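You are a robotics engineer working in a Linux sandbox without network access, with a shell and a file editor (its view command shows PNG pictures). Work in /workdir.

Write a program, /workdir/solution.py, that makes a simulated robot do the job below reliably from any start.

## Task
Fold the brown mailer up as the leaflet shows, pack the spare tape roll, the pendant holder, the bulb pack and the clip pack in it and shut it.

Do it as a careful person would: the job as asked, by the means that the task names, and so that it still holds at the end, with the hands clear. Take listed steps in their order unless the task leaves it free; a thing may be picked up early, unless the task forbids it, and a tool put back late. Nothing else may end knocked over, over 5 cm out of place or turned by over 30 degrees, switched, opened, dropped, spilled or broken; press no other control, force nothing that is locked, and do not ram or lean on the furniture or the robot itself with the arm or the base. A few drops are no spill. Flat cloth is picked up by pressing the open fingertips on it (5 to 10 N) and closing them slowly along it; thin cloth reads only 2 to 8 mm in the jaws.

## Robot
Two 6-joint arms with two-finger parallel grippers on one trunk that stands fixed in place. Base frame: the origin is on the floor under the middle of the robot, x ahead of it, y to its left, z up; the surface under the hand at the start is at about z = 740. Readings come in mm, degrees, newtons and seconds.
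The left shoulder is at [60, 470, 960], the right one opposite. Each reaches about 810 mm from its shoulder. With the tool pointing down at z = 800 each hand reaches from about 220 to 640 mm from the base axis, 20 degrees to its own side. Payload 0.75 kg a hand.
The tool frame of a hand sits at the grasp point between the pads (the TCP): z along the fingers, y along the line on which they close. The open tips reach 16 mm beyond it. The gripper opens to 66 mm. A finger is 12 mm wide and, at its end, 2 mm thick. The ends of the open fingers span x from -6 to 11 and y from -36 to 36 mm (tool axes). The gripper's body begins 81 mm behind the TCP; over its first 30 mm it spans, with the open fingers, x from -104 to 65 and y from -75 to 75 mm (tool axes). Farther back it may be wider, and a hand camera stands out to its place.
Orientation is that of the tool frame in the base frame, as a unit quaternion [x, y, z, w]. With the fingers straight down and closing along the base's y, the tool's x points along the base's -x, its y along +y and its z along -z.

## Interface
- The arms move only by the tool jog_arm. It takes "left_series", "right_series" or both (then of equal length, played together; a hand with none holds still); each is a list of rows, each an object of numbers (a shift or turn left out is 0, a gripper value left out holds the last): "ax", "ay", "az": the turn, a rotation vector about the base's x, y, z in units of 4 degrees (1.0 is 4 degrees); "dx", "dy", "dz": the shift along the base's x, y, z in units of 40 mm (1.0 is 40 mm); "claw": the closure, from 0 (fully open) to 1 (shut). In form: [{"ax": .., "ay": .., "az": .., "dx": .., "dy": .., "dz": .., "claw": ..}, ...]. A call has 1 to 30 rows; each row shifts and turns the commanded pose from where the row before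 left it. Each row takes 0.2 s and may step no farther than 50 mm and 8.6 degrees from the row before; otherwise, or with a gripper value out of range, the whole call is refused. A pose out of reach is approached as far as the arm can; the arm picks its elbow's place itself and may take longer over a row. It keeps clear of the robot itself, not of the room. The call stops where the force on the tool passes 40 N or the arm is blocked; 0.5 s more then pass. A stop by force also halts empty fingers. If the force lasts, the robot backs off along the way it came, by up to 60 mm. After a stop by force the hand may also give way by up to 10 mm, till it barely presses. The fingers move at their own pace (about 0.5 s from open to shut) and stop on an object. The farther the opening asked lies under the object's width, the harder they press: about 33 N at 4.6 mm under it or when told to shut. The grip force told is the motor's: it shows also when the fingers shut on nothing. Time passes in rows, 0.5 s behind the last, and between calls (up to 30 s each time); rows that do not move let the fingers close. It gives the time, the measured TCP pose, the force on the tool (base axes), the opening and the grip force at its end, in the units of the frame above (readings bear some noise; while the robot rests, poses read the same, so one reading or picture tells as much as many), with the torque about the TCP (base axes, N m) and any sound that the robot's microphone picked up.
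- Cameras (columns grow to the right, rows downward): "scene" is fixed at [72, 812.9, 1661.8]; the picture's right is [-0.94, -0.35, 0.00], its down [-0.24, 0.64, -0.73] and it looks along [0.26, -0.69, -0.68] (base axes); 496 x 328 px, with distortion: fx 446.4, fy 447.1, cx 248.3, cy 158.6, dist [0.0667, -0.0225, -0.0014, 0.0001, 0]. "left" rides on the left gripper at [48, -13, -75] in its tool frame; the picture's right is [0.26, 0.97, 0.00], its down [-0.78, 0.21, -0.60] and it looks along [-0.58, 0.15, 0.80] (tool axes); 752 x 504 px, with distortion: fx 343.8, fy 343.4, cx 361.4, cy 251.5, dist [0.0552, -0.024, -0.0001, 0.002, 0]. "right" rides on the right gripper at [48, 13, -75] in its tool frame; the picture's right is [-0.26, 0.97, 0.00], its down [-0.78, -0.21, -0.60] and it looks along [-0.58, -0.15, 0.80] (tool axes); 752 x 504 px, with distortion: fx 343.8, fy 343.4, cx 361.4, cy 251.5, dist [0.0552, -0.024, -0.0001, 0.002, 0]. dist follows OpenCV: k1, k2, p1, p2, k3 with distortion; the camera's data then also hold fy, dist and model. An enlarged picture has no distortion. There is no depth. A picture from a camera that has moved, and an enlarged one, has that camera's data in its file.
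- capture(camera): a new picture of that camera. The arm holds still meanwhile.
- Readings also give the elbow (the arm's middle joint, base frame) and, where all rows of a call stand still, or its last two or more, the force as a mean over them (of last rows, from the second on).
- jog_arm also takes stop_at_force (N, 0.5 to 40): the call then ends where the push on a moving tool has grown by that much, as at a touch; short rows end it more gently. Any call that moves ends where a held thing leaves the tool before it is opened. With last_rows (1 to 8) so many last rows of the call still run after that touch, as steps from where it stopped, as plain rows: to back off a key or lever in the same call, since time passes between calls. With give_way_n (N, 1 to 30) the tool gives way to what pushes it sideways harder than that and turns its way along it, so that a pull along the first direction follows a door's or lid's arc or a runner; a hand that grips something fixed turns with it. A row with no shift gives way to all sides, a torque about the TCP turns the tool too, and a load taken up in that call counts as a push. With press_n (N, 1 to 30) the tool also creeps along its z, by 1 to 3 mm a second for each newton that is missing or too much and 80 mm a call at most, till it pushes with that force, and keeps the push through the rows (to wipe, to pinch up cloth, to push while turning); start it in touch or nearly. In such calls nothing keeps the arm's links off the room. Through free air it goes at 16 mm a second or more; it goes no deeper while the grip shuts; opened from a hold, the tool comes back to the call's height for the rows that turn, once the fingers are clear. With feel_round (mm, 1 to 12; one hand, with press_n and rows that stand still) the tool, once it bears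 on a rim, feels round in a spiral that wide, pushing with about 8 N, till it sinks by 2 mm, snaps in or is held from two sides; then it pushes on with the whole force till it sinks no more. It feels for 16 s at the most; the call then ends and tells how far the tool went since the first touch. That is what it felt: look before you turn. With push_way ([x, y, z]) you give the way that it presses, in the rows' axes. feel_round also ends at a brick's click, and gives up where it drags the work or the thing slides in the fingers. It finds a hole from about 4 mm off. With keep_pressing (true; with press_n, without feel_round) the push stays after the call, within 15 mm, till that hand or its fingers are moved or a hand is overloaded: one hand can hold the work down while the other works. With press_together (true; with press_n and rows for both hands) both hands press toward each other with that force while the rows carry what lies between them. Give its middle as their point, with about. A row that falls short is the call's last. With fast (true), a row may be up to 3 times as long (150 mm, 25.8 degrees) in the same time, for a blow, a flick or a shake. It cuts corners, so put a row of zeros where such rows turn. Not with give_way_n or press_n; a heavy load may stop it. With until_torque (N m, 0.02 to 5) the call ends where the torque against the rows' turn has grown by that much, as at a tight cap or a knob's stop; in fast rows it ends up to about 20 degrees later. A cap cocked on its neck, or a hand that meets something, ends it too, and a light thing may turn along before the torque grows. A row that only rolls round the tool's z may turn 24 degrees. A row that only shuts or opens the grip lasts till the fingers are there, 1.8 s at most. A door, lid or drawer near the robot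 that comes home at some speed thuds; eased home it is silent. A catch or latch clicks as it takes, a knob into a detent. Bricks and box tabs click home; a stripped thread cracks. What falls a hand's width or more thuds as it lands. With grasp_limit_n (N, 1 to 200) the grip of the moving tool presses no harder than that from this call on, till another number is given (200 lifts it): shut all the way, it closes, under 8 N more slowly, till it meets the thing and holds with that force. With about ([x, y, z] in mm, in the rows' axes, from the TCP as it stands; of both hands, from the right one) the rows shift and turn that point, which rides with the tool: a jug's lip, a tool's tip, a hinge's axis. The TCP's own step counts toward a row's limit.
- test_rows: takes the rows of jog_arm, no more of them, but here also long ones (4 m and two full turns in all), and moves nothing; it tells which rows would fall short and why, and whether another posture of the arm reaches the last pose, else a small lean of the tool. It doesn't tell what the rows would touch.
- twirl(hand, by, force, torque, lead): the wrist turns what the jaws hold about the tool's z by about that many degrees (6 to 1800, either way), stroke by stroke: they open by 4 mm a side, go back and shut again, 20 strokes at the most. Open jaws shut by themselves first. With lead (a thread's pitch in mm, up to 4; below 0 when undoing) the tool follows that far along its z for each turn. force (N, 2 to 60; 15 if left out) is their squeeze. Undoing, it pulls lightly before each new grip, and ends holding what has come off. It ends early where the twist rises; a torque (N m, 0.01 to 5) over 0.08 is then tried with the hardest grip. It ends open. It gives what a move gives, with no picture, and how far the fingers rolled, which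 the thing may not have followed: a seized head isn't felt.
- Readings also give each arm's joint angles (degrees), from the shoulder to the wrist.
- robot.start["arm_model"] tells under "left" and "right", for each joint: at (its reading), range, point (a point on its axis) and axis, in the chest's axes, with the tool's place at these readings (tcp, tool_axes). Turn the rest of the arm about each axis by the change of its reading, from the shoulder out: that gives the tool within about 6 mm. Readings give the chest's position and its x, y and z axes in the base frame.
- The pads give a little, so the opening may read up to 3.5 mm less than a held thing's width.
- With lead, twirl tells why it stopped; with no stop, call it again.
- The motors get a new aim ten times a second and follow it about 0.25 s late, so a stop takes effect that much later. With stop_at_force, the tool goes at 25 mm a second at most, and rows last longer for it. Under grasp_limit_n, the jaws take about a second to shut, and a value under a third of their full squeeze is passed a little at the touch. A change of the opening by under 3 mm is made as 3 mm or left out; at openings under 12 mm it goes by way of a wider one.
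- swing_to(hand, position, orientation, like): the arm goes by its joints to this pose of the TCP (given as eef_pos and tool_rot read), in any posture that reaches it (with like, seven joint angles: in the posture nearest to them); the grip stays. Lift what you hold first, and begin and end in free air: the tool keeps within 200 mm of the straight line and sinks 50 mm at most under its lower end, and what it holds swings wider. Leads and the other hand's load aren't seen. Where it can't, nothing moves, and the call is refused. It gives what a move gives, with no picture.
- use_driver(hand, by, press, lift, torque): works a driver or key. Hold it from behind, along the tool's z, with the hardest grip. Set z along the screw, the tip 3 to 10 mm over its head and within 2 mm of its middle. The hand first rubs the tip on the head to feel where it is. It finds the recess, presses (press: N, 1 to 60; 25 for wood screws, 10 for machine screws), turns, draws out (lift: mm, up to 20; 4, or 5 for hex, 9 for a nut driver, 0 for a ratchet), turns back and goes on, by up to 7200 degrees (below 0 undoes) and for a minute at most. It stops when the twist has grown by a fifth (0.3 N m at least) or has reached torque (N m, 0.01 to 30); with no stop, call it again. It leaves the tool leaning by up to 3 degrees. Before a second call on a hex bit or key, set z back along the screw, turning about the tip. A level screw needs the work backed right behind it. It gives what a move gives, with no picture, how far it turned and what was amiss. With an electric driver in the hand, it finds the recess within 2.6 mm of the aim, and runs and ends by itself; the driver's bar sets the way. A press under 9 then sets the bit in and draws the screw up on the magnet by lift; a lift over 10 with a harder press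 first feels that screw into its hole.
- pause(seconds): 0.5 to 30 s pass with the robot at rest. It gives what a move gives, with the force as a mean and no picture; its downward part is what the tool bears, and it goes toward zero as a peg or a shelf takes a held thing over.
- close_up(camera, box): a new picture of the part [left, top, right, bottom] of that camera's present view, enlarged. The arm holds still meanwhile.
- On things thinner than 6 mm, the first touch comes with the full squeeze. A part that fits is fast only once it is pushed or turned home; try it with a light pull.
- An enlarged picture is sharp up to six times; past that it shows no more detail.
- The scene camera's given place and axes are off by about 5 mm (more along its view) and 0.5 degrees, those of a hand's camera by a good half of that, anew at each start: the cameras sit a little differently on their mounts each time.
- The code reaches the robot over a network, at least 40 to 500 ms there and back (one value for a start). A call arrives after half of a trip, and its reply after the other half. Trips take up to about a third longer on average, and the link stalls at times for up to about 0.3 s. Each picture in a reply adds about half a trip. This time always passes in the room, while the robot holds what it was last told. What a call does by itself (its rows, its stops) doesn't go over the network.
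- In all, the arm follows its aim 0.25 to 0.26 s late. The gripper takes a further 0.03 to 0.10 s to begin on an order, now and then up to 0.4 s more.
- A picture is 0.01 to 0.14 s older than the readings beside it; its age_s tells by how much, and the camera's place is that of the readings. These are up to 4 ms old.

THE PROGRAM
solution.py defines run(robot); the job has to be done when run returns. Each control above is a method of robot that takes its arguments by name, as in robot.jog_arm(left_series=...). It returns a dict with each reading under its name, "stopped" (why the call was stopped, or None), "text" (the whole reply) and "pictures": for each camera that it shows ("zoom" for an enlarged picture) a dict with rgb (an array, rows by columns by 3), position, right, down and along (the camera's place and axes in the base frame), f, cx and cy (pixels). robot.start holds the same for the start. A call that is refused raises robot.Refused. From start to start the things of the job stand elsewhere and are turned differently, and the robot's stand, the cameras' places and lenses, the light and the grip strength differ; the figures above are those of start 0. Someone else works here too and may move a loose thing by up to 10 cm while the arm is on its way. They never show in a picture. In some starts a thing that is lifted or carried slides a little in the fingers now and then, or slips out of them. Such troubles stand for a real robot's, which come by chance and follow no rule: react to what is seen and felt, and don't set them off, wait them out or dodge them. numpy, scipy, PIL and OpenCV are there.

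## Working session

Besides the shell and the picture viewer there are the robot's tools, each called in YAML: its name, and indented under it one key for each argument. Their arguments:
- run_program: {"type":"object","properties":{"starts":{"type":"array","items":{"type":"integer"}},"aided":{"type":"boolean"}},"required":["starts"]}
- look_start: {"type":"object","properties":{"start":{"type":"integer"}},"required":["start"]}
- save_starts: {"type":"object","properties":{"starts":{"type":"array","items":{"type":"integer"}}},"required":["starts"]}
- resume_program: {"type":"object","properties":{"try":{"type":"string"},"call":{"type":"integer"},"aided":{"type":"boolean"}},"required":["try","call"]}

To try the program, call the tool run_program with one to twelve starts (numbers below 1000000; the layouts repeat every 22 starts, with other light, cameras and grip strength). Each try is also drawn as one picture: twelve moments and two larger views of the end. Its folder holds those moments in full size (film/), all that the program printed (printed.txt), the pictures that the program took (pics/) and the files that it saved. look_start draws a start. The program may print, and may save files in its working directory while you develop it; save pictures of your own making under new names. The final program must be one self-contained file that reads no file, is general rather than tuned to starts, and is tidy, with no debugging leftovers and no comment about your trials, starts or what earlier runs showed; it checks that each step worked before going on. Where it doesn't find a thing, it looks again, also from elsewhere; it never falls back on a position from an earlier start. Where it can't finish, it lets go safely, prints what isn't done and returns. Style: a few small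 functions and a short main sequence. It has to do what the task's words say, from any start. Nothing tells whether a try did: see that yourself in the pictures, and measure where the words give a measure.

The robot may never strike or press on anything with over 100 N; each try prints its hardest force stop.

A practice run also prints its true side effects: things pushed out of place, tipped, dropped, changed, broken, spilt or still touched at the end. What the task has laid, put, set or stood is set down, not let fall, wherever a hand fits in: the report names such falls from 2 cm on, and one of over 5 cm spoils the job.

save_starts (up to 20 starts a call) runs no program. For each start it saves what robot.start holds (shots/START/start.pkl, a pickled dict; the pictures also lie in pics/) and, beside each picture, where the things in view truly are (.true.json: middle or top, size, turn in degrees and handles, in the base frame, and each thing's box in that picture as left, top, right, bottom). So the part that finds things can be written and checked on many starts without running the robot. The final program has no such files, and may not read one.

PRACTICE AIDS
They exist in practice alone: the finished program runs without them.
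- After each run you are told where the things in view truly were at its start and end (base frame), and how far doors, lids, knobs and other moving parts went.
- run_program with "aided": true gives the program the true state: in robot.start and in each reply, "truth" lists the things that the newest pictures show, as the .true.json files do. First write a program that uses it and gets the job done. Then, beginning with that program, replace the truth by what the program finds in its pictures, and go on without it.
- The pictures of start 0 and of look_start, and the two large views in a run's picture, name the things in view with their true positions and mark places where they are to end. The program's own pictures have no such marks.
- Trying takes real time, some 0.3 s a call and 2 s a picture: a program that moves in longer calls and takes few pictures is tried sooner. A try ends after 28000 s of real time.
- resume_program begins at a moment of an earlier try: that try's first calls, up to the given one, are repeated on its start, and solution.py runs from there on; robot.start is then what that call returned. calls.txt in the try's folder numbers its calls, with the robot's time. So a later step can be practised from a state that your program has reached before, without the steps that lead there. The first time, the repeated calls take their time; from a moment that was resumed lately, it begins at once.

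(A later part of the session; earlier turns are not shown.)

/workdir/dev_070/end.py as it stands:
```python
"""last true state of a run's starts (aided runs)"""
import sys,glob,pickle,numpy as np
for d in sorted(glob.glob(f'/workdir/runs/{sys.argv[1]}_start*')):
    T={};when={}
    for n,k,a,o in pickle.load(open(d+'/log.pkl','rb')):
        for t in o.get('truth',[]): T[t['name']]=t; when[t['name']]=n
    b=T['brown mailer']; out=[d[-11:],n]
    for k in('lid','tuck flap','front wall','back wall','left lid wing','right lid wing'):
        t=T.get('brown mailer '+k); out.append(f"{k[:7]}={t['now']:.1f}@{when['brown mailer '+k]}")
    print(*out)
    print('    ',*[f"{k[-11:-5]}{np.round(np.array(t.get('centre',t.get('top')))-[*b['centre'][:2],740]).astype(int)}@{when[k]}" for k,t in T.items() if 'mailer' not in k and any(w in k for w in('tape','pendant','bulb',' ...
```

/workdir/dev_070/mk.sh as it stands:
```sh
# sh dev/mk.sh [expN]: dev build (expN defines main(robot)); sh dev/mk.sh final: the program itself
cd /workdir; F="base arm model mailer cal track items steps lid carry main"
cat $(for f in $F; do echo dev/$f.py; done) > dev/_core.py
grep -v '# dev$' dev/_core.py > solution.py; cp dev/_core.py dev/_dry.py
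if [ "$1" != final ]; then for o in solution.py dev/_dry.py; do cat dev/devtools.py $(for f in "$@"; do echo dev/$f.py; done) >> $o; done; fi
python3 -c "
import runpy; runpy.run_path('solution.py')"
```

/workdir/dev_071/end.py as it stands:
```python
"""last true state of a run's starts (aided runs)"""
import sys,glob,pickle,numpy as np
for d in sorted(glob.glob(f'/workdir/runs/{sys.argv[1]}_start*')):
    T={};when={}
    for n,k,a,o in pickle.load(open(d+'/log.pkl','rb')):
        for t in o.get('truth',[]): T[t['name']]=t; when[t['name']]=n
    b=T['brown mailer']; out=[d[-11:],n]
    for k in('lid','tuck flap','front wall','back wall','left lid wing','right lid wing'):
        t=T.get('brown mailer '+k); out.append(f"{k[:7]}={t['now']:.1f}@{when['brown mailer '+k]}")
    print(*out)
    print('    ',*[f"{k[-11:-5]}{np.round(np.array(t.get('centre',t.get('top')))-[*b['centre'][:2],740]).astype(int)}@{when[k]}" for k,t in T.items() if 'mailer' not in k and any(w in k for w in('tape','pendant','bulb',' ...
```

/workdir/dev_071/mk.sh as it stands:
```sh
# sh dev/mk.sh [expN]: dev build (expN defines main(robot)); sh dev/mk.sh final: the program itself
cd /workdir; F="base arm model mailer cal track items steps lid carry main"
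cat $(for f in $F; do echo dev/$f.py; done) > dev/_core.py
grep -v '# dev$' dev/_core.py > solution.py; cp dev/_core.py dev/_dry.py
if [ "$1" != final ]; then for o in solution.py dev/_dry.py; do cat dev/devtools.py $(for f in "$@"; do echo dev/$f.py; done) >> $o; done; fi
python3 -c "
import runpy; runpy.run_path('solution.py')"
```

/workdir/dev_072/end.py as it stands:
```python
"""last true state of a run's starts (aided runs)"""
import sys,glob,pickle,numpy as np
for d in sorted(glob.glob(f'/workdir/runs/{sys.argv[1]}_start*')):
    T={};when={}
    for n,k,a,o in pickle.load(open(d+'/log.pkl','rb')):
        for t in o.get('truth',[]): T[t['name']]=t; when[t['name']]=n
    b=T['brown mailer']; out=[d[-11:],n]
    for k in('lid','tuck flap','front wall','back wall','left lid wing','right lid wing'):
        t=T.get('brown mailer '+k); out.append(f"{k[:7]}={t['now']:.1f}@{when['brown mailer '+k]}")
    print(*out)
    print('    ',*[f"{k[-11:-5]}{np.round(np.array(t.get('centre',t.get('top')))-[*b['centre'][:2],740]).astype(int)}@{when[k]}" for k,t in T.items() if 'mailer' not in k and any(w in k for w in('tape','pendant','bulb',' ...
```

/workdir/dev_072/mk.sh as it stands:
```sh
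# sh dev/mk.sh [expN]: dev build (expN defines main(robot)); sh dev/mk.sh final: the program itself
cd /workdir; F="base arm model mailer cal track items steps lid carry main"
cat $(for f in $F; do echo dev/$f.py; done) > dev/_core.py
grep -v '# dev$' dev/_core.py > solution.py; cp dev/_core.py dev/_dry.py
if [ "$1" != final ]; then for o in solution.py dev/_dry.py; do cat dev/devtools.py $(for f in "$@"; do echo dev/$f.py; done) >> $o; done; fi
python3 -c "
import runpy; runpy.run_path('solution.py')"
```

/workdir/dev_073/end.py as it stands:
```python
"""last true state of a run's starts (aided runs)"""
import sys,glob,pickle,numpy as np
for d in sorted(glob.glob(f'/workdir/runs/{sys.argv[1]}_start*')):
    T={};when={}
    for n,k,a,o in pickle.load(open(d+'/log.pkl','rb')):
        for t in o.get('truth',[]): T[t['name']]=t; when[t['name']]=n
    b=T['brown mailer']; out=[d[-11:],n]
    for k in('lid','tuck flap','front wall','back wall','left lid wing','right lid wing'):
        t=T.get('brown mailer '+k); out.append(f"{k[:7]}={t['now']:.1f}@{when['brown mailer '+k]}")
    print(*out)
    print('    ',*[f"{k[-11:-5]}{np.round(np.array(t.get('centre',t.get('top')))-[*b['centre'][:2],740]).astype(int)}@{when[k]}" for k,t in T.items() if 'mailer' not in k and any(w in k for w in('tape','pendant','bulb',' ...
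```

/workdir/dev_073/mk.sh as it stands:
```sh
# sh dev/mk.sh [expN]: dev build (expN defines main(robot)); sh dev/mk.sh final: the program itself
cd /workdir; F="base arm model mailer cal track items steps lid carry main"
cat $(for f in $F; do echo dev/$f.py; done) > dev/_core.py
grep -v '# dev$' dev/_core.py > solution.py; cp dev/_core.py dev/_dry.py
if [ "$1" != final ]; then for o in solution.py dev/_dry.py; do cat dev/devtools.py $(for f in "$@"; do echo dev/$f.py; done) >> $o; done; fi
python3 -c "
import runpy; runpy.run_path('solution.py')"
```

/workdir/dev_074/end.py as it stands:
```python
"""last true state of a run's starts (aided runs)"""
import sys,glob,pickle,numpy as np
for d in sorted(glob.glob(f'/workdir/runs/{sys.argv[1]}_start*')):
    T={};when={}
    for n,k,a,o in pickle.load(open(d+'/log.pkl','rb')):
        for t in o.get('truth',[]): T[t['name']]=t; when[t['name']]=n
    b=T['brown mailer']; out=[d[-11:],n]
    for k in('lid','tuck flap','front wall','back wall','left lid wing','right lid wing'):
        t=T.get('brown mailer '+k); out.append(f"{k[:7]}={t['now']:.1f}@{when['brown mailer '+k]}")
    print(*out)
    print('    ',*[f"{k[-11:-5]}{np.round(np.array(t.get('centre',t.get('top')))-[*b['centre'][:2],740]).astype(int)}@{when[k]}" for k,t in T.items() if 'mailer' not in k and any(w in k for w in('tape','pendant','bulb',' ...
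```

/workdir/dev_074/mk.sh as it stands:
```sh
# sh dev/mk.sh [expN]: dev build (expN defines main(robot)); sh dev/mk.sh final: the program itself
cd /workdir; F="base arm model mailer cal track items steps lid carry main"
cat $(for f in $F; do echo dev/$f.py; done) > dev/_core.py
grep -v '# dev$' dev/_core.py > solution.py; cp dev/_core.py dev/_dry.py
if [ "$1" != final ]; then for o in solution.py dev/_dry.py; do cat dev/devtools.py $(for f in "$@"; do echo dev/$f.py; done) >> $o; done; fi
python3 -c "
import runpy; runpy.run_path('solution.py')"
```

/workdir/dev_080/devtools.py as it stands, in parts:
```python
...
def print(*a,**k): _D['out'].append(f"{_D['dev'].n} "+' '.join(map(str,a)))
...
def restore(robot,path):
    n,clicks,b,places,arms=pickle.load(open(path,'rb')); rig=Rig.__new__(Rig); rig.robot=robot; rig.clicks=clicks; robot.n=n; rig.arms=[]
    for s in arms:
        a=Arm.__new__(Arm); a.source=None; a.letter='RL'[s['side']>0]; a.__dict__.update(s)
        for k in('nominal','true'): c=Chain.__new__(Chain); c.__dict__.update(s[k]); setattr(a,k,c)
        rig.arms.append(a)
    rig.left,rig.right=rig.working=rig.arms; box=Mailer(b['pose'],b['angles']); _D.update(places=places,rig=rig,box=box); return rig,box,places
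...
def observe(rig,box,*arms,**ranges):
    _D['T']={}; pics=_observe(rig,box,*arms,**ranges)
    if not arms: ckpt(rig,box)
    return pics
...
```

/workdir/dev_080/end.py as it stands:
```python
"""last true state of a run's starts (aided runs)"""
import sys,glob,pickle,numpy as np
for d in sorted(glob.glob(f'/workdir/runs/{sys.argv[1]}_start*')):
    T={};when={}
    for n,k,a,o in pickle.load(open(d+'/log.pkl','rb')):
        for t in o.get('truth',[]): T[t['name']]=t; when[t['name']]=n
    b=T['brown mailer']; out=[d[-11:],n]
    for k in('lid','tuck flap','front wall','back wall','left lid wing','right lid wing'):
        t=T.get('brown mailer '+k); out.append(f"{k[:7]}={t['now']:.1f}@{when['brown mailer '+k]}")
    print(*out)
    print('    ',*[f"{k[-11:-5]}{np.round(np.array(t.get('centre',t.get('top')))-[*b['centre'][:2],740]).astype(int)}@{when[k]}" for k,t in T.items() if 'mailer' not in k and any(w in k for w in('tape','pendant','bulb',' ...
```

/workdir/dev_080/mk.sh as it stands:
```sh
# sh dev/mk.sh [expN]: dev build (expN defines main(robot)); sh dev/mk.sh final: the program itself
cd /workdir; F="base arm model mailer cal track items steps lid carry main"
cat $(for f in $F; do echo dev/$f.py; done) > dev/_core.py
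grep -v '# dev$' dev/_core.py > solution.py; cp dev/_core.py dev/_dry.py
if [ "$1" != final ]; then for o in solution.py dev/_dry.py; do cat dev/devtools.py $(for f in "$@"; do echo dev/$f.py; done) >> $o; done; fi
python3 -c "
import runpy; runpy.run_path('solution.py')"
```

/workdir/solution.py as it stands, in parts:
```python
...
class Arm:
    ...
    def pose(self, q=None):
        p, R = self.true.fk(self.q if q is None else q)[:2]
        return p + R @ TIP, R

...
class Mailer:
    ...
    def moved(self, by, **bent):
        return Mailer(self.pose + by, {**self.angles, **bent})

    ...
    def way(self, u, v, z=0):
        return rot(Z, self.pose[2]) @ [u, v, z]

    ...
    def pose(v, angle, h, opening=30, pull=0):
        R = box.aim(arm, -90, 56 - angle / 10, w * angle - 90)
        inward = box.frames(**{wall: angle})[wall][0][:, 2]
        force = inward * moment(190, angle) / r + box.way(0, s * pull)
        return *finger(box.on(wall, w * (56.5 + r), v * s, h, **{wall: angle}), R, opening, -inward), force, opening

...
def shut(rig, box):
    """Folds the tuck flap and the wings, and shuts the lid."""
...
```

```bash
cd /workdir && cat dev/main.py dev/items.py
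```

```text
# ---------------------------------------------------------------- the job

# where the mailer is to lie for each part of the job (x, y, turn), and how far off it may be
FLAT_PLACE = np.array([342, 30, 1]), [11, 14, 4]
FRONT_PLACE = np.array([386, 0, -1]), [11, 18, 5]
SIDE_PLACE = np.array([388, 0, 0]), [18, 22, 7]
TRAY_PLACE = np.array([379, -2, 2]), [8, 12, 3.5]


def retreat(rig):
    """Lets go of everything and takes both hands clear; one that holds the mailer for the other goes last."""
    for arm in sorted(rig.arms, key=lambda arm: arm not in rig.working):
        for step in (put_back, let_go, back_off, park):
            with suppress(Failed):
                step(rig, arm)


def observe(rig, box, *arms, **ranges):
    """Updates the model from the hands' cameras; if they show too little of it, the fixed camera helps."""
    arms = arms or rig.arms
    for look in range(3):
        if look:
            find_pose(box, [prepare(rig.picture('scene'))])
        pics = [watch(rig, arm, look) for arm in arms]
        park(rig, *arms)
        if track(box, pics, **ranges) > 100 * len(pics):
            return pics
    raise Failed('the mailer cannot be made out')


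def attempt(rig, what, step):
    """Tries a step and tells whether it went through; after a mishap the hands are taken clear."""
    try:
        step()
    except Failed as why:
        print(f'{what}: {why}')
        retreat(rig)
        return False
    return True


def until(rig, box, what, done, step, tries=3, **ranges):
    """Does a step, and again if need be, till the pictures show its result."""
    for _ in range(tries):
        if done():
            return
        attempt(rig, what, step)
        observe(rig, box, **ranges)
    if not done():
        raise Failed(what)


def find_mailer(rig):
    """Finds the flat blank and calibrates both arms on it."""
    park(rig, *rig.arms)
    for _ in range(4):
        box = find_blank(rig.picture('scene'))
        for arm in rig.arms:
            box = box or find_blank(watch(rig, arm))
        if box and all(calibrate(rig, arm, box) for arm in rig.arms):
            shift = np.mean([arm.true.err[6:8] for arm in rig.arms], 0)
            box.pose[:2] -= shift
            for arm in rig.arms:
                arm.true = Chain(arm.model, arm.chest, arm.true.err - np.r_[np.zeros(6), shift, np.zeros(5)])
            check = box.moved(0)
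            observe(rig, check)
            if np.linalg.norm(check.pose - box.pose) < 4:
                return box
    raise Failed('finding the flat mailer')


def clear_away(rig, places, name, x):
    """Puts an item aside; after a mishap it is looked for anew."""
    for k in range(4):
        if attempt(rig, f'moving the {name}', lambda: put_aside(rig, places, name, x)):
            return
        locate(rig, places, [name], k)
    raise Failed(f'moving the {name}')


def clear_table(rig):
    """Moves the items out of the way, the outer ones first; gives their places."""
    places = {}
    locate(rig, places, SLOTS)
    for s in (1, -1):
        names = sorted((name for name in places if places[name][1] * s > 0), key=lambda name: places[name][0])
        for k, name in sorted(enumerate(names), key=lambda entry: -abs(places[entry[1]][1])):
            clear_away(rig, places, name, 370 + 115 * k)
    park(rig, *rig.arms)
    return places


def centre(rig, box, goal, within):
    """Slides the mailer to where the arms reach it well."""
    def slide():
        if side_done(box, rig.left):
            hold_side(rig, box, rig.left, 38, goal)
            leave_side(rig, rig.left)
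        else:
            drag(rig, box, goal)

    until(rig, box, 'sliding the mailer into place', lambda: (np.abs(box.pose - goal) < within).all(), slide, tries=12)


def lift_flap(rig, box, arm, flap):
    """Leaves the edge of an ear or an inner wall standing off the table, so that a finger can get under it."""
    u, v, az, height = {'bear': (76, 142.3, 0, 11), 'fear': (-80, 142.3, 0, 11), 'inner': (-8, 215.4, 180, 5.5)}[flap]
    flap += arm.letter
    until(rig, box, 'lifting a flap', lambda: box.on(flap, u, v * arm.side, 0)[2] > TABLE + height,
          lambda: pinch_up(rig, box, arm, u, v, az), tries=4, **{flap: (0, 36)})


def fold_wall(rig, box, wall, place):
    """Folds the back or the front wall up."""
    arm, other = rig.arms
    ranges = {wall: (0, 111), wall[0] + 'earL': (-60, 45), wall[0] + 'earR': (-60, 15)}

    def turn():
        centre(rig, box, *place)
        lift_flap(rig, box, arm, wall[0] + 'ear')
        pin(rig, box, other, *((-5, 20, -85, 35, 0) if wall == 'back' else (0, 35, 0, 10, 180)))
        turn_wall(rig, box, arm, other, wall, scoop_wall(rig, box, arm, wall))
        observe(rig, box, arm, **ranges)
        if box.angles[wall] < 50:
            raise Failed('it has not risen')

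    def fold():
        if box.angles[wall] < 50:
            turn()
        else:
            pin(rig, box, other, 0, 178, -90, 30, 0)
        crease_wall(rig, box, arm, other, wall)

    until(rig, box, f'folding the {wall} wall', lambda: box.angles[wall] > 84, fold, tries=4, **ranges)


def fold_ears(rig, box, arm, other):
    """Folds in the two ears of one side."""
    ears = {wall: wall[0] + 'ear' + arm.letter for wall in ('back', 'front')}
    left = lambda: [wall for wall, ear in ears.items() if box.angles[ear] < 66]

    def fold():
        centre(rig, box, *SIDE_PLACE)
        pin(rig, box, other, -5, 25, 0, 12, 180)
        for wall in left():
            fold_ear(rig, box, arm, wall)
        park(rig, arm)
        unpin(rig, box, other)

    until(rig, box, f'folding the {arm.name} ears', lambda: not left(), fold,
          back=(66, 105), front=(66, 105), **dict.fromkeys(ears.values(), (-60, 105)))


def square_walls(rig, box, arm, other):
    """Sets upright whichever of the two walls leans outwards."""
    leaning = lambda: [wall for wall in ('back', 'front') if box.angles[wall] < 88]

    def square():
        pin(rig, box, other, -5, 25, 0, 12, 180)
        for wall in leaning():
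            stand_wall(rig, box, arm, wall)
        park(rig, arm)
        unpin(rig, box, other)

    with suppress(Failed):
        until(rig, box, 'squaring the walls', lambda: not leaning(), square, tries=2, back=(66, 105), front=(66, 105))


def side_done(box, arm):
    outer, top, inner = (box.angles[panel + arm.letter] for panel in ('outer', 'top', 'inner'))
    return outer > 82 and outer + top + inner > 250


def fold_side(rig, box, arm, other):
    """Raises a side wall, rolls its inner wall over the ears and latches it."""
    outer, top, inner = (panel + arm.letter for panel in ('outer', 'top', 'inner'))
    ranges = {'back': (66, 99), 'front': (66, 99), outer: (0, 96), top: (0, 96), inner: (0, 99)}
    first = not side_done(box, other)

    def fold():
        flat, rolled = box.angles[outer] < 12, box.angles[outer] + box.angles[top] + box.angles[inner] > 90
        if flat:
            centre(rig, box, *SIDE_PLACE)
            lift_flap(rig, box, arm, 'inner')
        elif first and not rolled:
            square_walls(rig, box, other, arm)
        if first:
            pin(rig, box, other, -1, 25, -62, 29, -140, 14, 0)
        else:
            hold_side(rig, box, other)
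        if flat:
            scoop_side(rig, box, arm)
            observe(rig, box, arm, **ranges)
            if box.angles[outer] < 12:
                raise Failed('it has not risen')
            if first and min(box.angles['back'], box.angles['front']) < 82:
                raise Failed('a wall leans outwards')
        roll_side(rig, box, arm, (catch_side if rolled else raise_side)(rig, box, arm))
        latch_side(rig, box, arm)
        if first:
            unpin(rig, box, other)
        else:
            leave_side(rig, other)
        park(rig, other)

    until(rig, box, f'folding the {arm.name} side', lambda: side_done(box, arm), fold, tries=5, **ranges)
    for _ in range(3):
        pressed = attempt(rig, f'pressing the {arm.name} side home', lambda: press_side(rig, box, arm))
        observe(rig, box)
        if pressed:
            break


def fold_tray(rig, box):
    left, right = rig.arms
    observe(rig, box)
    centre(rig, box, *FLAT_PLACE)
    for arm in rig.arms:
        lift_flap(rig, box, arm, 'inner')
    fold_wall(rig, box, 'back', FLAT_PLACE)
    fold_wall(rig, box, 'front', FRONT_PLACE)
    fold_ears(rig, box, left, right)
    fold_ears(rig, box, right, left)
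    square_walls(rig, box, left, right)
    fold_side(rig, box, left, right)
    fold_side(rig, box, right, left)


def pack(rig, box, places, name):
    """Packs an item. One camera has to show it inside, after a mishap both; if not, it is looked for anew."""
    def step():
        if places[name][0] < 355 or abs(places[name][1]) < 400:
            put_aside(rig, places, name, 370)
        pack_item(rig, box, places, name)
        park(rig, *rig.arms)

    for k in range(4):
        centre(rig, box, *TRAY_PLACE)
        enough = any if attempt(rig, f'packing the {name}', step) else all
        if enough(shows_inside(pic, box, name) for pic in observe(rig, box)):
            del places[name]
            return
        locate(rig, places, [name], k)
    raise Failed(f'packing the {name}')


def shut(rig, box):
    """Folds the tuck flap and the wings, and shuts the lid."""
    left, right = rig.arms

    def crease(arm, other, flap, least, fold):
        def step():
            centre(rig, box, *TRAY_PLACE)
            hold_side(rig, box, other, 38)
            fold(rig, box, arm)
            leave_side(rig, other)

        until(rig, box, 'folding a flap of the lid', lambda: box.angles[flap] > least, step, tries=4,
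              lid=(-15, 45), **{flap: (0, 120)})

    def close():
        if box.angles['lid'] < 20:   # a lid that is half shut leaves no room to grip the wall
            centre(rig, box, *TRAY_PLACE)
        pin_side(rig, box, left)
        shut_lid(rig, box, right)
        park(rig, right)
        unpin(rig, box, left, 20)

    crease(right, left, 'tuck', 45, fold_tuck)
    crease(right, left, 'wingR', 90, fold_wing)
    crease(left, right, 'wingL', 90, fold_wing)
    until(rig, box, 'shutting the lid', lambda: box.angles['lid'] > 89.5, close, tries=4, lid=(-15, 93), tuck=(30, 120))


def run(robot):
    rig = Rig(robot)
    todo = ['folding the mailer', *(f'packing the {name}' for name in SLOTS), 'shutting the lid']
    try:
        box = find_mailer(rig)
        places = clear_table(rig)
        fold_tray(rig, box)
        todo.pop(0)
        for name in SLOTS:
            pack(rig, box, places, name)
            todo.pop(0)
        shut(rig, box)
        print('The mailer is folded, packed and shut.')
    except Failed as why:
        retreat(rig)
        print(f'Gave up ({why}). Not done: {", ".join(todo)}.')


# ---------------------------------------------------------------- finding things

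def turned(*rings):
    """Points on a round thing, from (diameter, height) rings."""
    a = np.linspace(0, 2 * np.pi, 32, endpoint=False)
    return np.vstack([np.c_[d / 2 * np.cos(a), d / 2 * np.sin(a), 0 * a + z] for d, z in rings])


def block(length, width, height):
    return np.array([(x * length / 2, y * width / 2, z) for x in (-1, 1) for y in (-1, 1) for z in (0, height)])


SHAPES = {'tape roll': turned((49, 0), (49, 17)), 'pendant holder': turned((38, 0), (38, 4), (31, 23), (12, 32)),
          'bulb pack': block(56, 30, 30), 'clip pack': block(50, 36, 22)}


def item_masks(rgb, name):
    """The pixels of the item's own colour, and these together with the white of a label."""
    r, g, b = cv2.GaussianBlur(rgb.astype(np.float32), (0, 0), 0.7).transpose(2, 0, 1)
    red = (r > 1.25 * g + 4) & (r - g > 2.5 * (g - b))
    own = {'tape roll': red, 'bulb pack': (b > 1.15 * g + 2) & (b > 1.3 * r),
           'clip pack': (g > 2.2 * b + 4) & (r > 0.95 * g) & (r < 1.45 * g),
           'pendant holder': (g < 70) & (g < 1.14 * r + 2) & (r < 1.3 * b + 5) & ~binary_fill_holes(red)}[name]
    white = (r > 85) & (r > 0.88 * g) & (b > 0.8 * r) & ('pack' in name)
    return own, cv2.morphologyEx(np.uint8(own | white), cv2.MORPH_CLOSE, np.ones((5, 5)))


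def below(pic, pixel, z):
    """Where the ray through a pixel is at a height over the table."""
    ray = pic['R'] @ [(pixel[0] - pic['cx']) / pic['f'], (pixel[1] - pic['cy']) / pic['f'], 1]
    return pic['p'] + ray * (TABLE + z - pic['p'][2]) / min(ray[2], -1e-3)


def fit_item(pic, name, outline):
    """The pose at which the item's shape fills an outline best, and by how many mm it misses."""
    a = np.linspace(0, 2 * np.pi, 24, endpoint=False)
    ways, shape = np.array([np.cos(a), np.sin(a)]), SHAPES[name]
    extent, p = (outline @ ways).max(0) + 0.5, below(pic, outline.mean(0), shape[:, 2].mean())
    scale = np.linalg.norm(p - pic['p']) / pic['f']

    def miss(pose):
        points = on_table(pose, shape, TABLE) + shape * Z
        return np.r_[((project(pic, points) @ ways).max(0) - extent) * scale, pose[2] * 1e-4]

    turns = (-60, 0, 60) if 'pack' in name else (0,)
    fit = min((least_squares(miss, [*p[:2], turn], loss='soft_l1') for turn in turns), key=lambda fit: fit.cost)
    return fit.x, np.sqrt(np.mean(fit.fun ** 2)) - 0.5 * scale


def on_ground(rgb, x, y, w, h):
    """Whether mostly table or card lies round this part of a picture."""
    patch = rgb[max(y - 6, 0):y + h + 6, max(x - 6, 0):x + w + 6]
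    redness = patch[..., 0] / (patch[..., 1] + 1.)
    ground = (redness < 0.9) | (card_mask(patch) & (redness < 1.7))
    return np.r_[ground[0], ground[-1], ground[:, 0], ground[:, -1]].mean() > 0.6


def find_item(pic, name):
    """The item's (x, y, turn), or None if the picture does not show the whole of it."""
    own, mask = item_masks(pic['rgb'], name)
    best, least, share = None, 2.5, 0.47 if name == 'pendant holder' else 0.2
    for outline in cv2.findContours(mask, cv2.RETR_EXTERNAL, cv2.CHAIN_APPROX_NONE)[0]:
        (x, y, w, h), outline = cv2.boundingRect(outline), outline[:, 0].astype(float)
        p = below(pic, outline.mean(0), 15)
        size = max(w, h) * np.linalg.norm(p - pic['p']) / pic['f']
        if 25 < size < 130 and 200 < p[0] < 680 and abs(p[1]) < 650 and own[y:y + h, x:x + w].mean() > share:
            pose, miss = fit_item(pic, name, outline)
            if miss < least and on_ground(pic['rgb'], x, y, w, h):
                best, least = pose, miss
    return best


def shows_inside(pic, box, name):
    """Whether the item is seen through the opening of the mailer."""
    own = cv2.morphologyEx(np.uint8(item_masks(pic['rgb'], name)[0]), cv2.MORPH_OPEN, np.ones((3, 3)))
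    _, _, stats, centres = cv2.connectedComponentsWithStats(own)
    areas = stats[1:, 4] * (np.linalg.norm(pic['p'] - box.at(0, 0, 20)) / pic['f']) ** 2
    return any(150 < area < 4000 and (np.abs(box.local(below(pic, centre, 58))[:2]) < [53, 83]).all()
               for area, centre in zip(areas, centres[1:]))


def find_blank(pic):
    """The flat blank, as a picture of the whole table shows it."""
    _, labels, stats, centres = cv2.connectedComponentsWithStats(np.uint8(card_mask(pic['rgb'])))
    spots = [(stat[4], below(pic, centre, 0)) for stat, centre in zip(stats[1:], centres[1:])]
    spots = [p for _, p in sorted(spots, key=lambda spot: -spot[0]) if 200 < p[0] < 620 and abs(p[1]) < 450]
    guesses = [Mailer([*(p - rot(Z, yaw) @ X * 45)[:2], yaw]) for p in spots[:1] for yaw in range(-150, 181, 30)]
    for box in guesses:
        find_pose(box, [prepare(pic)])
    box = max(guesses, key=lambda box: overlap(box, [pic]), default=None)
    if box and refine(box, [pic], (), (5, 4, 3, 3)) > 80:
        return Mailer(box.pose)
```

```bash
cd /workdir && cat > dev/exp39.py <<'E'


def main(robot):
    """the new pin with the model off outwards: does the re-pin branch work?"""
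    global pin_side, press
    rig,box,places=restore(robot,'/workdir/runs/077_start219/ck_908.pkl'); observe(rig,box); new=pin_side; pr=press
    def press(rig,poses):
        pr(rig,poses)
        for arm in poses: print('press lag',np.round(arm.pose()[0]-arm.pose(arm.goal)[0],1))
    def off(rig,box,arm):
        global pin_side
        pin_side=new
        new(rig,box.moved(np.r_[box.way(0,OUT)[:2],0]),arm)
    OUT=3.0; pin_side=off
    shut(rig,box); print('done')
E
sh dev/mk.sh exp39 && tail -16 solution.py; grep -n "def run" -A22 dev/devtools.py | head -60
```

```text
    pickle.dump(dev.log,open('log.pkl','wb')); pickle.dump(_D.get('items',[]),open('items.pkl','wb')); open('dev.txt','w').write('\n'.join(_D['out'])+'\n'); builtins.print(_D['out'][-1][:150])


def main(robot):
    """the new pin with the model off outwards: does the re-pin branch work?"""
    global pin_side, press
    rig,box,places=restore(robot,'/workdir/runs/077_start219/ck_908.pkl'); observe(rig,box); new=pin_side; pr=press
    def press(rig,poses):
        pr(rig,poses)
        for arm in poses: print('press lag',np.round(arm.pose()[0]-arm.pose(arm.goal)[0],1))
    def off(rig,box,arm):
        global pin_side
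        pin_side=new
        new(rig,box.moved(np.r_[box.way(0,OUT)[:2],0]),arm)
    OUT=3.0; pin_side=off
    shut(rig,box); print('done')
71:def run(robot):
72-    dev=_D['dev']=Dev(robot)
73-    try: main(dev)
74-    except Exception: print('CRASH',[f'{f.name}:{f.lineno}' for f in traceback.extract_tb(sys.exc_info()[2])][1:],traceback.format_exc().splitlines()[-1][:150])
75-    pickle.dump(dev.log,open('log.pkl','wb')); pickle.dump(_D.get('items',[]),open('items.pkl','wb')); open('dev.txt','w').write('\n'.join(_D['out'])+'\n'); builtins.print(_D['out'][-1][:150])
```

resume_program:
  try: "077_start219"
  call: 908
  aided: true

```text
start 219: the program ran to its end; ended at 1445 s after 37 calls; force stops 0; side effects: none; picture: runs/081_start219/film.png
truly, at the start (base frame, mm): brown mailer middle [332.0, 23.0, 741.0], turned -88.0 degrees; spare tape roll middle [372.0, 321.0, 748.0], turned 73.0 degrees; brown mailer inside top [336.0, 23.0, 743.0], turned -88.0 degrees; pendant holder middle [460.0, 289.0, 756.0], turned -75.0 degrees; bulb pack middle [328.0, -321.0, 755.0], turned -71.0 degrees; clip pack middle [422.0, -297.0, 751.0], turned -90.0 degrees; brown mailer left outer wall middle [328.0, 145.0, 741.0], turned to -0.0 degrees (shut 90.0, open 0.0); brown mailer left wall top middle [327.0, 178.0, 741.0], turned to 0.0 degrees (shut 90.0, open 0.0); brown mailer left inner wall middle [326.0, 209.0, 741.0], turned to 0.0 degrees (shut 90.0, open 0.0); brown mailer left front ear middle [244.0, 135.0, 741.0], turned to -0.0 degrees (shut 90.0, open 0.0); brown mailer left back ear middle [413.0, 140.0, 741.0], turned to 0.0 degrees (shut 90.0, open 0.0); brown mailer front wall middle [247.0, 20.0, 741.0], turned to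 0.0 degrees (shut 90.0, open 0.0); brown mailer back wall middle [418.0, 25.0, 741.0], turned to -0.0 degrees (shut 90.0, open 0.0); brown mailer left lid wing middle [499.0, 131.0, 741.0], turned to 0.0 degrees (shut 90.0, open 0.0); brown mailer right wall top middle [337.0, -132.0, 741.0], turned to 0.0 degrees (shut 90.0, open 0.0); brown mailer right inner wall middle [338.0, -164.0, 741.0], turned to 0.0 degrees (shut 90.0, open 0.0)
truly, at the end (base frame, mm): brown mailer right wall top middle [389.0, -97.0, 799.0], turned to 92.1 degrees (shut 90.0, open 0.0); brown mailer left wall top middle [385.0, 83.0, 800.0], turned to 86.9 degrees (shut 90.0, open 0.0); brown mailer right outer wall middle [389.0, -101.0, 771.0], turned to 89.5 degrees (shut 90.0, open 0.0); brown mailer left outer wall middle [385.0, 86.0, 771.0], turned to 89.5 degrees (shut 90.0, open 0.0); brown mailer right inner wall middle [389.0, -94.0, 771.0], turned to 87.2 degrees (shut 90.0, open 0.0); brown mailer left inner wall middle [386.0, 79.0, 771.0], turned to 92.4 degrees (shut 90.0, open 0.0); brown mailer left lid wing middle [386.0, 73.0, 776.0], turned to 95.7 degrees (shut 90.0, open 0.0)
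truly, parts that move: brown mailer left outer wall turns from 90 (shut) to 0 (open) degrees: -0 at the start, -0 to 90.4 on the way, 89.5 at the end; brown mailer left wall top turns from 90 (shut) to 0 (open) degrees: 0 at the start, 0 to 86.9 on the way, 86.9 at the end; brown mailer left inner wall turns from 90 (shut) to 0 (open) degrees: 0 at the start, 0 to 92.4 on the way, 92.4 at the end; brown mailer left front ear turns from 90 (shut) to 0 (open) degrees: -0 at the start, -0 to -0 on the way, -0 at the end; brown mailer left back ear turns from 90 (shut) to 0 (open) degrees: 0 at the start, 0 to 0 on the way, 0 at the end; brown mailer front wall turns from 90 (shut) to 0 (open) degrees: 0 at the start, 0 to 89.8 on the way, 89.3 at the end; brown mailer back wall turns from 90 (shut) to 0 (open) degrees: -0 at the start, -0 to 91.3 on the way, 90.9 at the end; brown mailer left lid wing turns from 90 (shut) to 0 (open) degrees: 0 at the start, 0 to 95.7 on the way, 95.7 at the end
945 done
```

```bash
cd /workdir && cat runs/081_start219/dev.txt; python3 dev/end.py 081
```

```text
916 main 2 906 [383   0   1] e [-3.3  6.6  0.5] innerR=94(87)
920 press lag [-3.7  1.  -2. ]
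945 shut 2 714 [383   1   2] e [-3.9  8.6  1.3] lid=93 tuck=93(88) innerR=94(87)
945 done
81_start219 945 lid=91.5@944 tuck fl=88.1@944 front w=89.3@944 back wa=90.9@944 left li=95.7@945 right l=95.5@945
     e tape[24 32 11]@942 dant h[ 32 -36  19]@942 bulb[-26  36  18]@942 clip[-21 -29  14]@942
```

View /workdir/runs/081_start219/film.png

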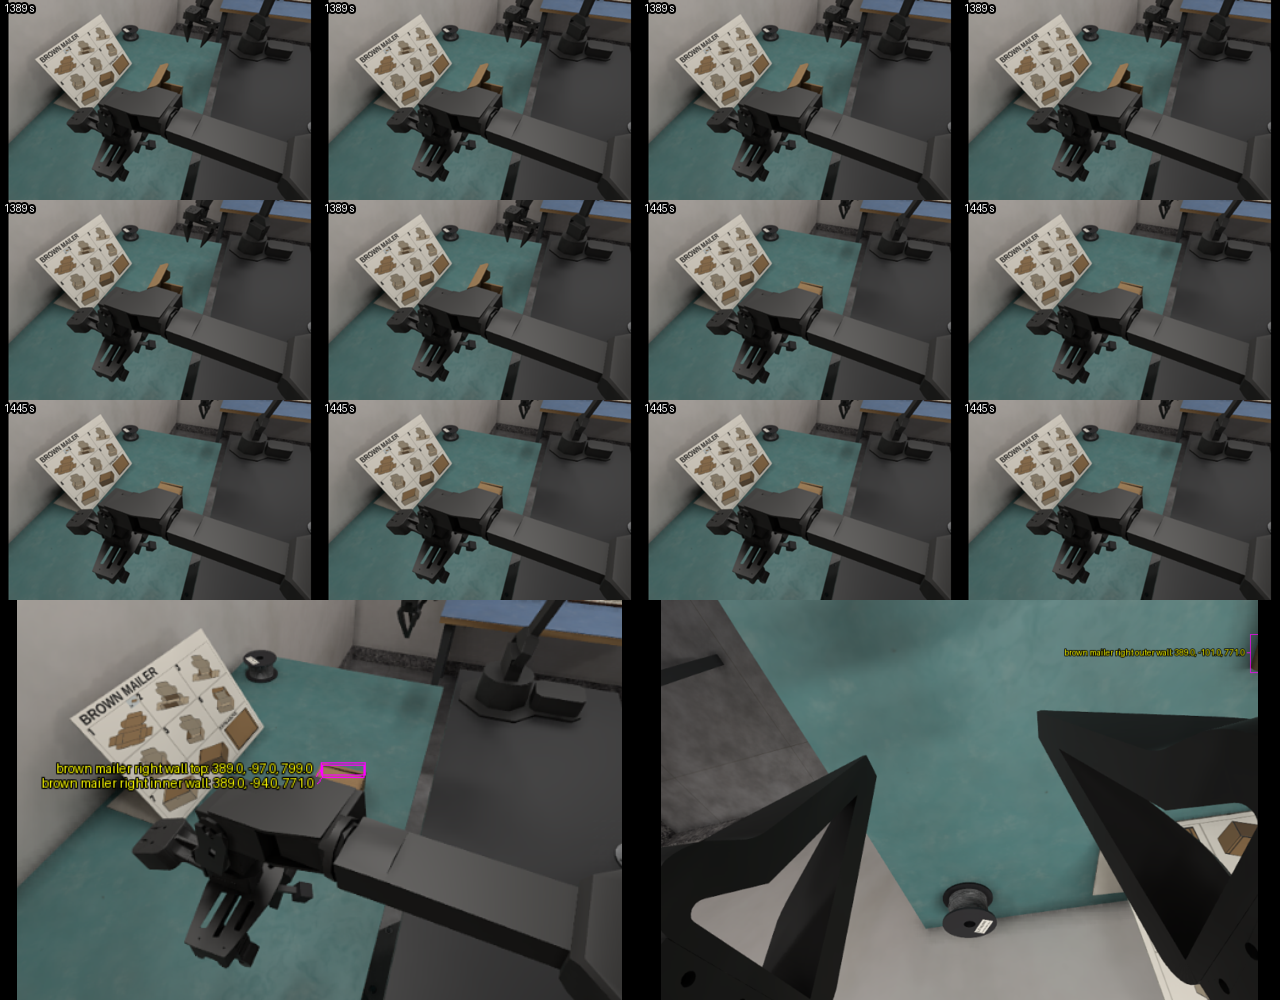

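```bash
cd /workdir && sed -i 's/OUT=3.0/OUT=4.2/' dev/exp39.py && sh dev/mk.sh exp39
```

```text
(no output)
```

resume_program:
  try: "077_start219"
  call: 908
  aided: true

```text
start 219: the program ran to its end; ended at 1482 s after 65 calls; force stops 0; side effects: none; picture: runs/082_start219/film.png
truly, at the start (base frame, mm): brown mailer middle [332.0, 23.0, 741.0], turned -88.0 degrees; spare tape roll middle [372.0, 321.0, 748.0], turned 73.0 degrees; brown mailer inside top [336.0, 23.0, 743.0], turned -88.0 degrees; pendant holder middle [460.0, 289.0, 756.0], turned -75.0 degrees; bulb pack middle [328.0, -321.0, 755.0], turned -71.0 degrees; clip pack middle [422.0, -297.0, 751.0], turned -90.0 degrees; brown mailer left outer wall middle [328.0, 145.0, 741.0], turned to -0.0 degrees (shut 90.0, open 0.0); brown mailer left wall top middle [327.0, 178.0, 741.0], turned to 0.0 degrees (shut 90.0, open 0.0); brown mailer left inner wall middle [326.0, 209.0, 741.0], turned to 0.0 degrees (shut 90.0, open 0.0); brown mailer left front ear middle [244.0, 135.0, 741.0], turned to -0.0 degrees (shut 90.0, open 0.0); brown mailer left back ear middle [413.0, 140.0, 741.0], turned to 0.0 degrees (shut 90.0, open 0.0); brown mailer front wall middle [247.0, 20.0, 741.0], turned to 0.0 degrees (shut 90.0, open 0.0); brown mailer back wall middle [418.0, 25.0, 741.0], turned to -0.0 degrees (shut 90.0, open 0.0); brown mailer left lid wing middle [499.0, 131.0, 741.0], turned to 0.0 degrees (shut 90.0, open 0.0); brown mailer right wall top middle [337.0, -132.0, 741.0], turned to 0.0 degrees (shut 90.0, open 0.0); brown mailer right inner wall middle [338.0, -164.0, 741.0], turned to 0.0 degrees (shut 90.0, open 0.0)
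truly, at the end (base frame, mm): brown mailer right wall top middle [387.0, -101.0, 799.0], turned to 92.1 degrees (shut 90.0, open 0.0); brown mailer left wall top middle [386.0, 79.0, 799.0], turned to 95.0 degrees (shut 90.0, open 0.0); brown mailer right outer wall middle [387.0, -105.0, 771.0], turned to 89.5 degrees (shut 90.0, open 0.0); brown mailer right inner wall middle [387.0, -97.0, 771.0], turned to 87.2 degrees (shut 90.0, open 0.0); brown mailer left outer wall middle [386.0, 83.0, 771.0], turned to 89.6 degrees (shut 90.0, open 0.0); brown mailer left inner wall middle [386.0, 76.0, 770.0], turned to 85.4 degrees (shut 90.0, open 0.0); brown mailer left lid wing middle [386.0, 69.0, 776.0], turned to 95.7 degrees (shut 90.0, open 0.0)
truly, parts that move: brown mailer left outer wall turns from 90 (shut) to 0 (open) degrees: -0 at the start, -0 to 90.4 on the way, 89.6 at the end; brown mailer left wall top turns from 90 (shut) to 0 (open) degrees: 0 at the start, 0 to 95 on the way, 95 at the end; brown mailer left inner wall turns from 90 (shut) to 0 (open) degrees: 0 at the start, 0 to 92.6 on the way, 85.4 at the end; brown mailer left front ear turns from 90 (shut) to 0 (open) degrees: -0 at the start, -0 to -0 on the way, -0 at the end; brown mailer left back ear turns from 90 (shut) to 0 (open) degrees: 0 at the start, 0 to 0 on the way, 0 at the end; brown mailer front wall turns from 90 (shut) to 0 (open) degrees: 0 at the start, 0 to 89.5 on the way, 89.2 at the end; brown mailer back wall turns from 90 (shut) to 0 (open) degrees: -0 at the start, -0 to 91.3 on the way, 91.2 at the end; brown mailer left lid wing turns from 90 (shut) to 0 (open) degrees: 0 at the start, 0 to 113.3 on the way, 95.7 at the end
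973 done
```

```bash
cd /workdir && cat runs/082_start219/dev.txt; python3 dev/end.py 082; python3 dev/lg.py 082 219 915 945 l 2>&1 | head -50
```

```text
916 main 2 823 [383   1   2] e [-3.7  8.3  0.7] innerR=95(87)
920 press lag [ -5.3   4.1 -11. ]
927 press lag [ -7.6   5.1 -12.5]
927 shutting the lid: the fingers have slipped off the side wall
941 shut 2 929 [384  -4   1] e [-2.4  7.   0.6] lid=-1 tuck=57 innerR=93(87)
949 press lag [-3.4 -3.5  1.4]
973 shut 2 712 [384  -1   2] e [-2.4  9.7  1.5] lid=93 tuck=93(88) topL=85(95) innerL=97(85) topR=87(92) innerR=93(87)
973 done
82_start219 973 lid=91.1@972 tuck fl=88.4@972 front w=89.2@972 back wa=91.2@972 left li=95.7@973 right l=95.5@973
     e tape[24 33 12]@970 dant h[ 31 -35  19]@970 bulb[-26  37  18]@970 clip[-21 -28  14]@970
915 park:870 swi 0 [331,430,262] lag [11,260,12] op 65.5 F [6,-2,2] M[387,-7]1t0 
917 pin_side:1286 jog 1 [329,430,262] lag [-1,0,2] op 55.4 F [5,-1,0] M[387,-7]1t0 
918 pin_side:1287 swi 0 [379,139,129] lag [49,-291,-131] op 55.4 F [2,0,2] M[387,-7]1t0 
919 press:909 jog 5 [380,95,73] lag [0,0,0] op 55.4 F [-2,1,0] M[387,-7]1t0 
920 press:911 jog 4 [375,99,53] lag [-6,4,-11] op 55.6 F [2,2,4] M[387,-7]1t0 
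921 lift:865 jog 4 [378,95,77] lag [-2,0,1] op 55.4 F [-1,0,0] M[387,-8]1t0 
922 press:909 jog 3 [380,93,73] lag [0,1,-1] op 55.4 F [0,0,0] M[387,-8]1t0 
923 press:910 jog 3 [380,93,73] lag [0,1,0] op 55.4 F [-1,2,0] M[387,-8]1t0 
924 press:910 jog 3 [382,91,75] lag [2,-1,1] op 55.4 F [2,-1,0] M[387,-8]1t0 
925 press:910 jog 3 [382,91,75] lag [2,-1,2] op 55.4 F [1,0,-1] M[387,-8]1t0 
926 press:910 jog 3 [381,92,74] lag [1,0,1] op 55.4 F [1,0,-2] M[387,-8]1t0 
927 press:911 jog 3 [373,97,52] lag [-8,5,-12] op 55.4 F [-4,3,2] M[386,-10]1t0 
928 lift:865 jog 4 [380,93,66] lag [-1,1,-1] op 55.4 F [2,-1,-1] M[387,-11]1t0 
929 back_off:897 jog 7 [379,153,127] lag [1,0,2] op 55.4 F [1,0,-1] M[387,-11]1t0 
930 park:870 swi 0 [330,430,262] lag [-49,276,137] op 55.4 F [0,0,-5] M[387,-11]1t0 
934 watch:902 jog 1 [331,431,263] lag [1,1,3] op 65.5 F [0,0,-3] M[387,-11]1t0 
935 watch:903 swi 0 [321,170,249] lag [-9,-260,-11] op 65.5 F [-4,4,-2] M[387,-11]1t0 
940 park:870 swi 0 [330,429,262] lag [10,259,12] op 65.5 F [6,-1,2] M[387,-11]1t0 
942 pin_side:1286 jog 1 [328,430,261] lag [-2,0,1] op 55.4 F [4,-2,0] M[387,-11]1t0 
943 pin_side:1287 swi 0 [382,130,130] lag [52,-300,-130] op 55.4 F [3,-1,2] M[387,-11]1t0 
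944 press:909 jog 5 [381,85,73] lag [-1,-1,0] op 55.4 F [0,0,0] M[387,-11]1t0 
945 press:910 jog 3 [381,84,75] lag [-1,-2,1] op 55.4 F [1,0,-2] M[387,-11]1t0 
```

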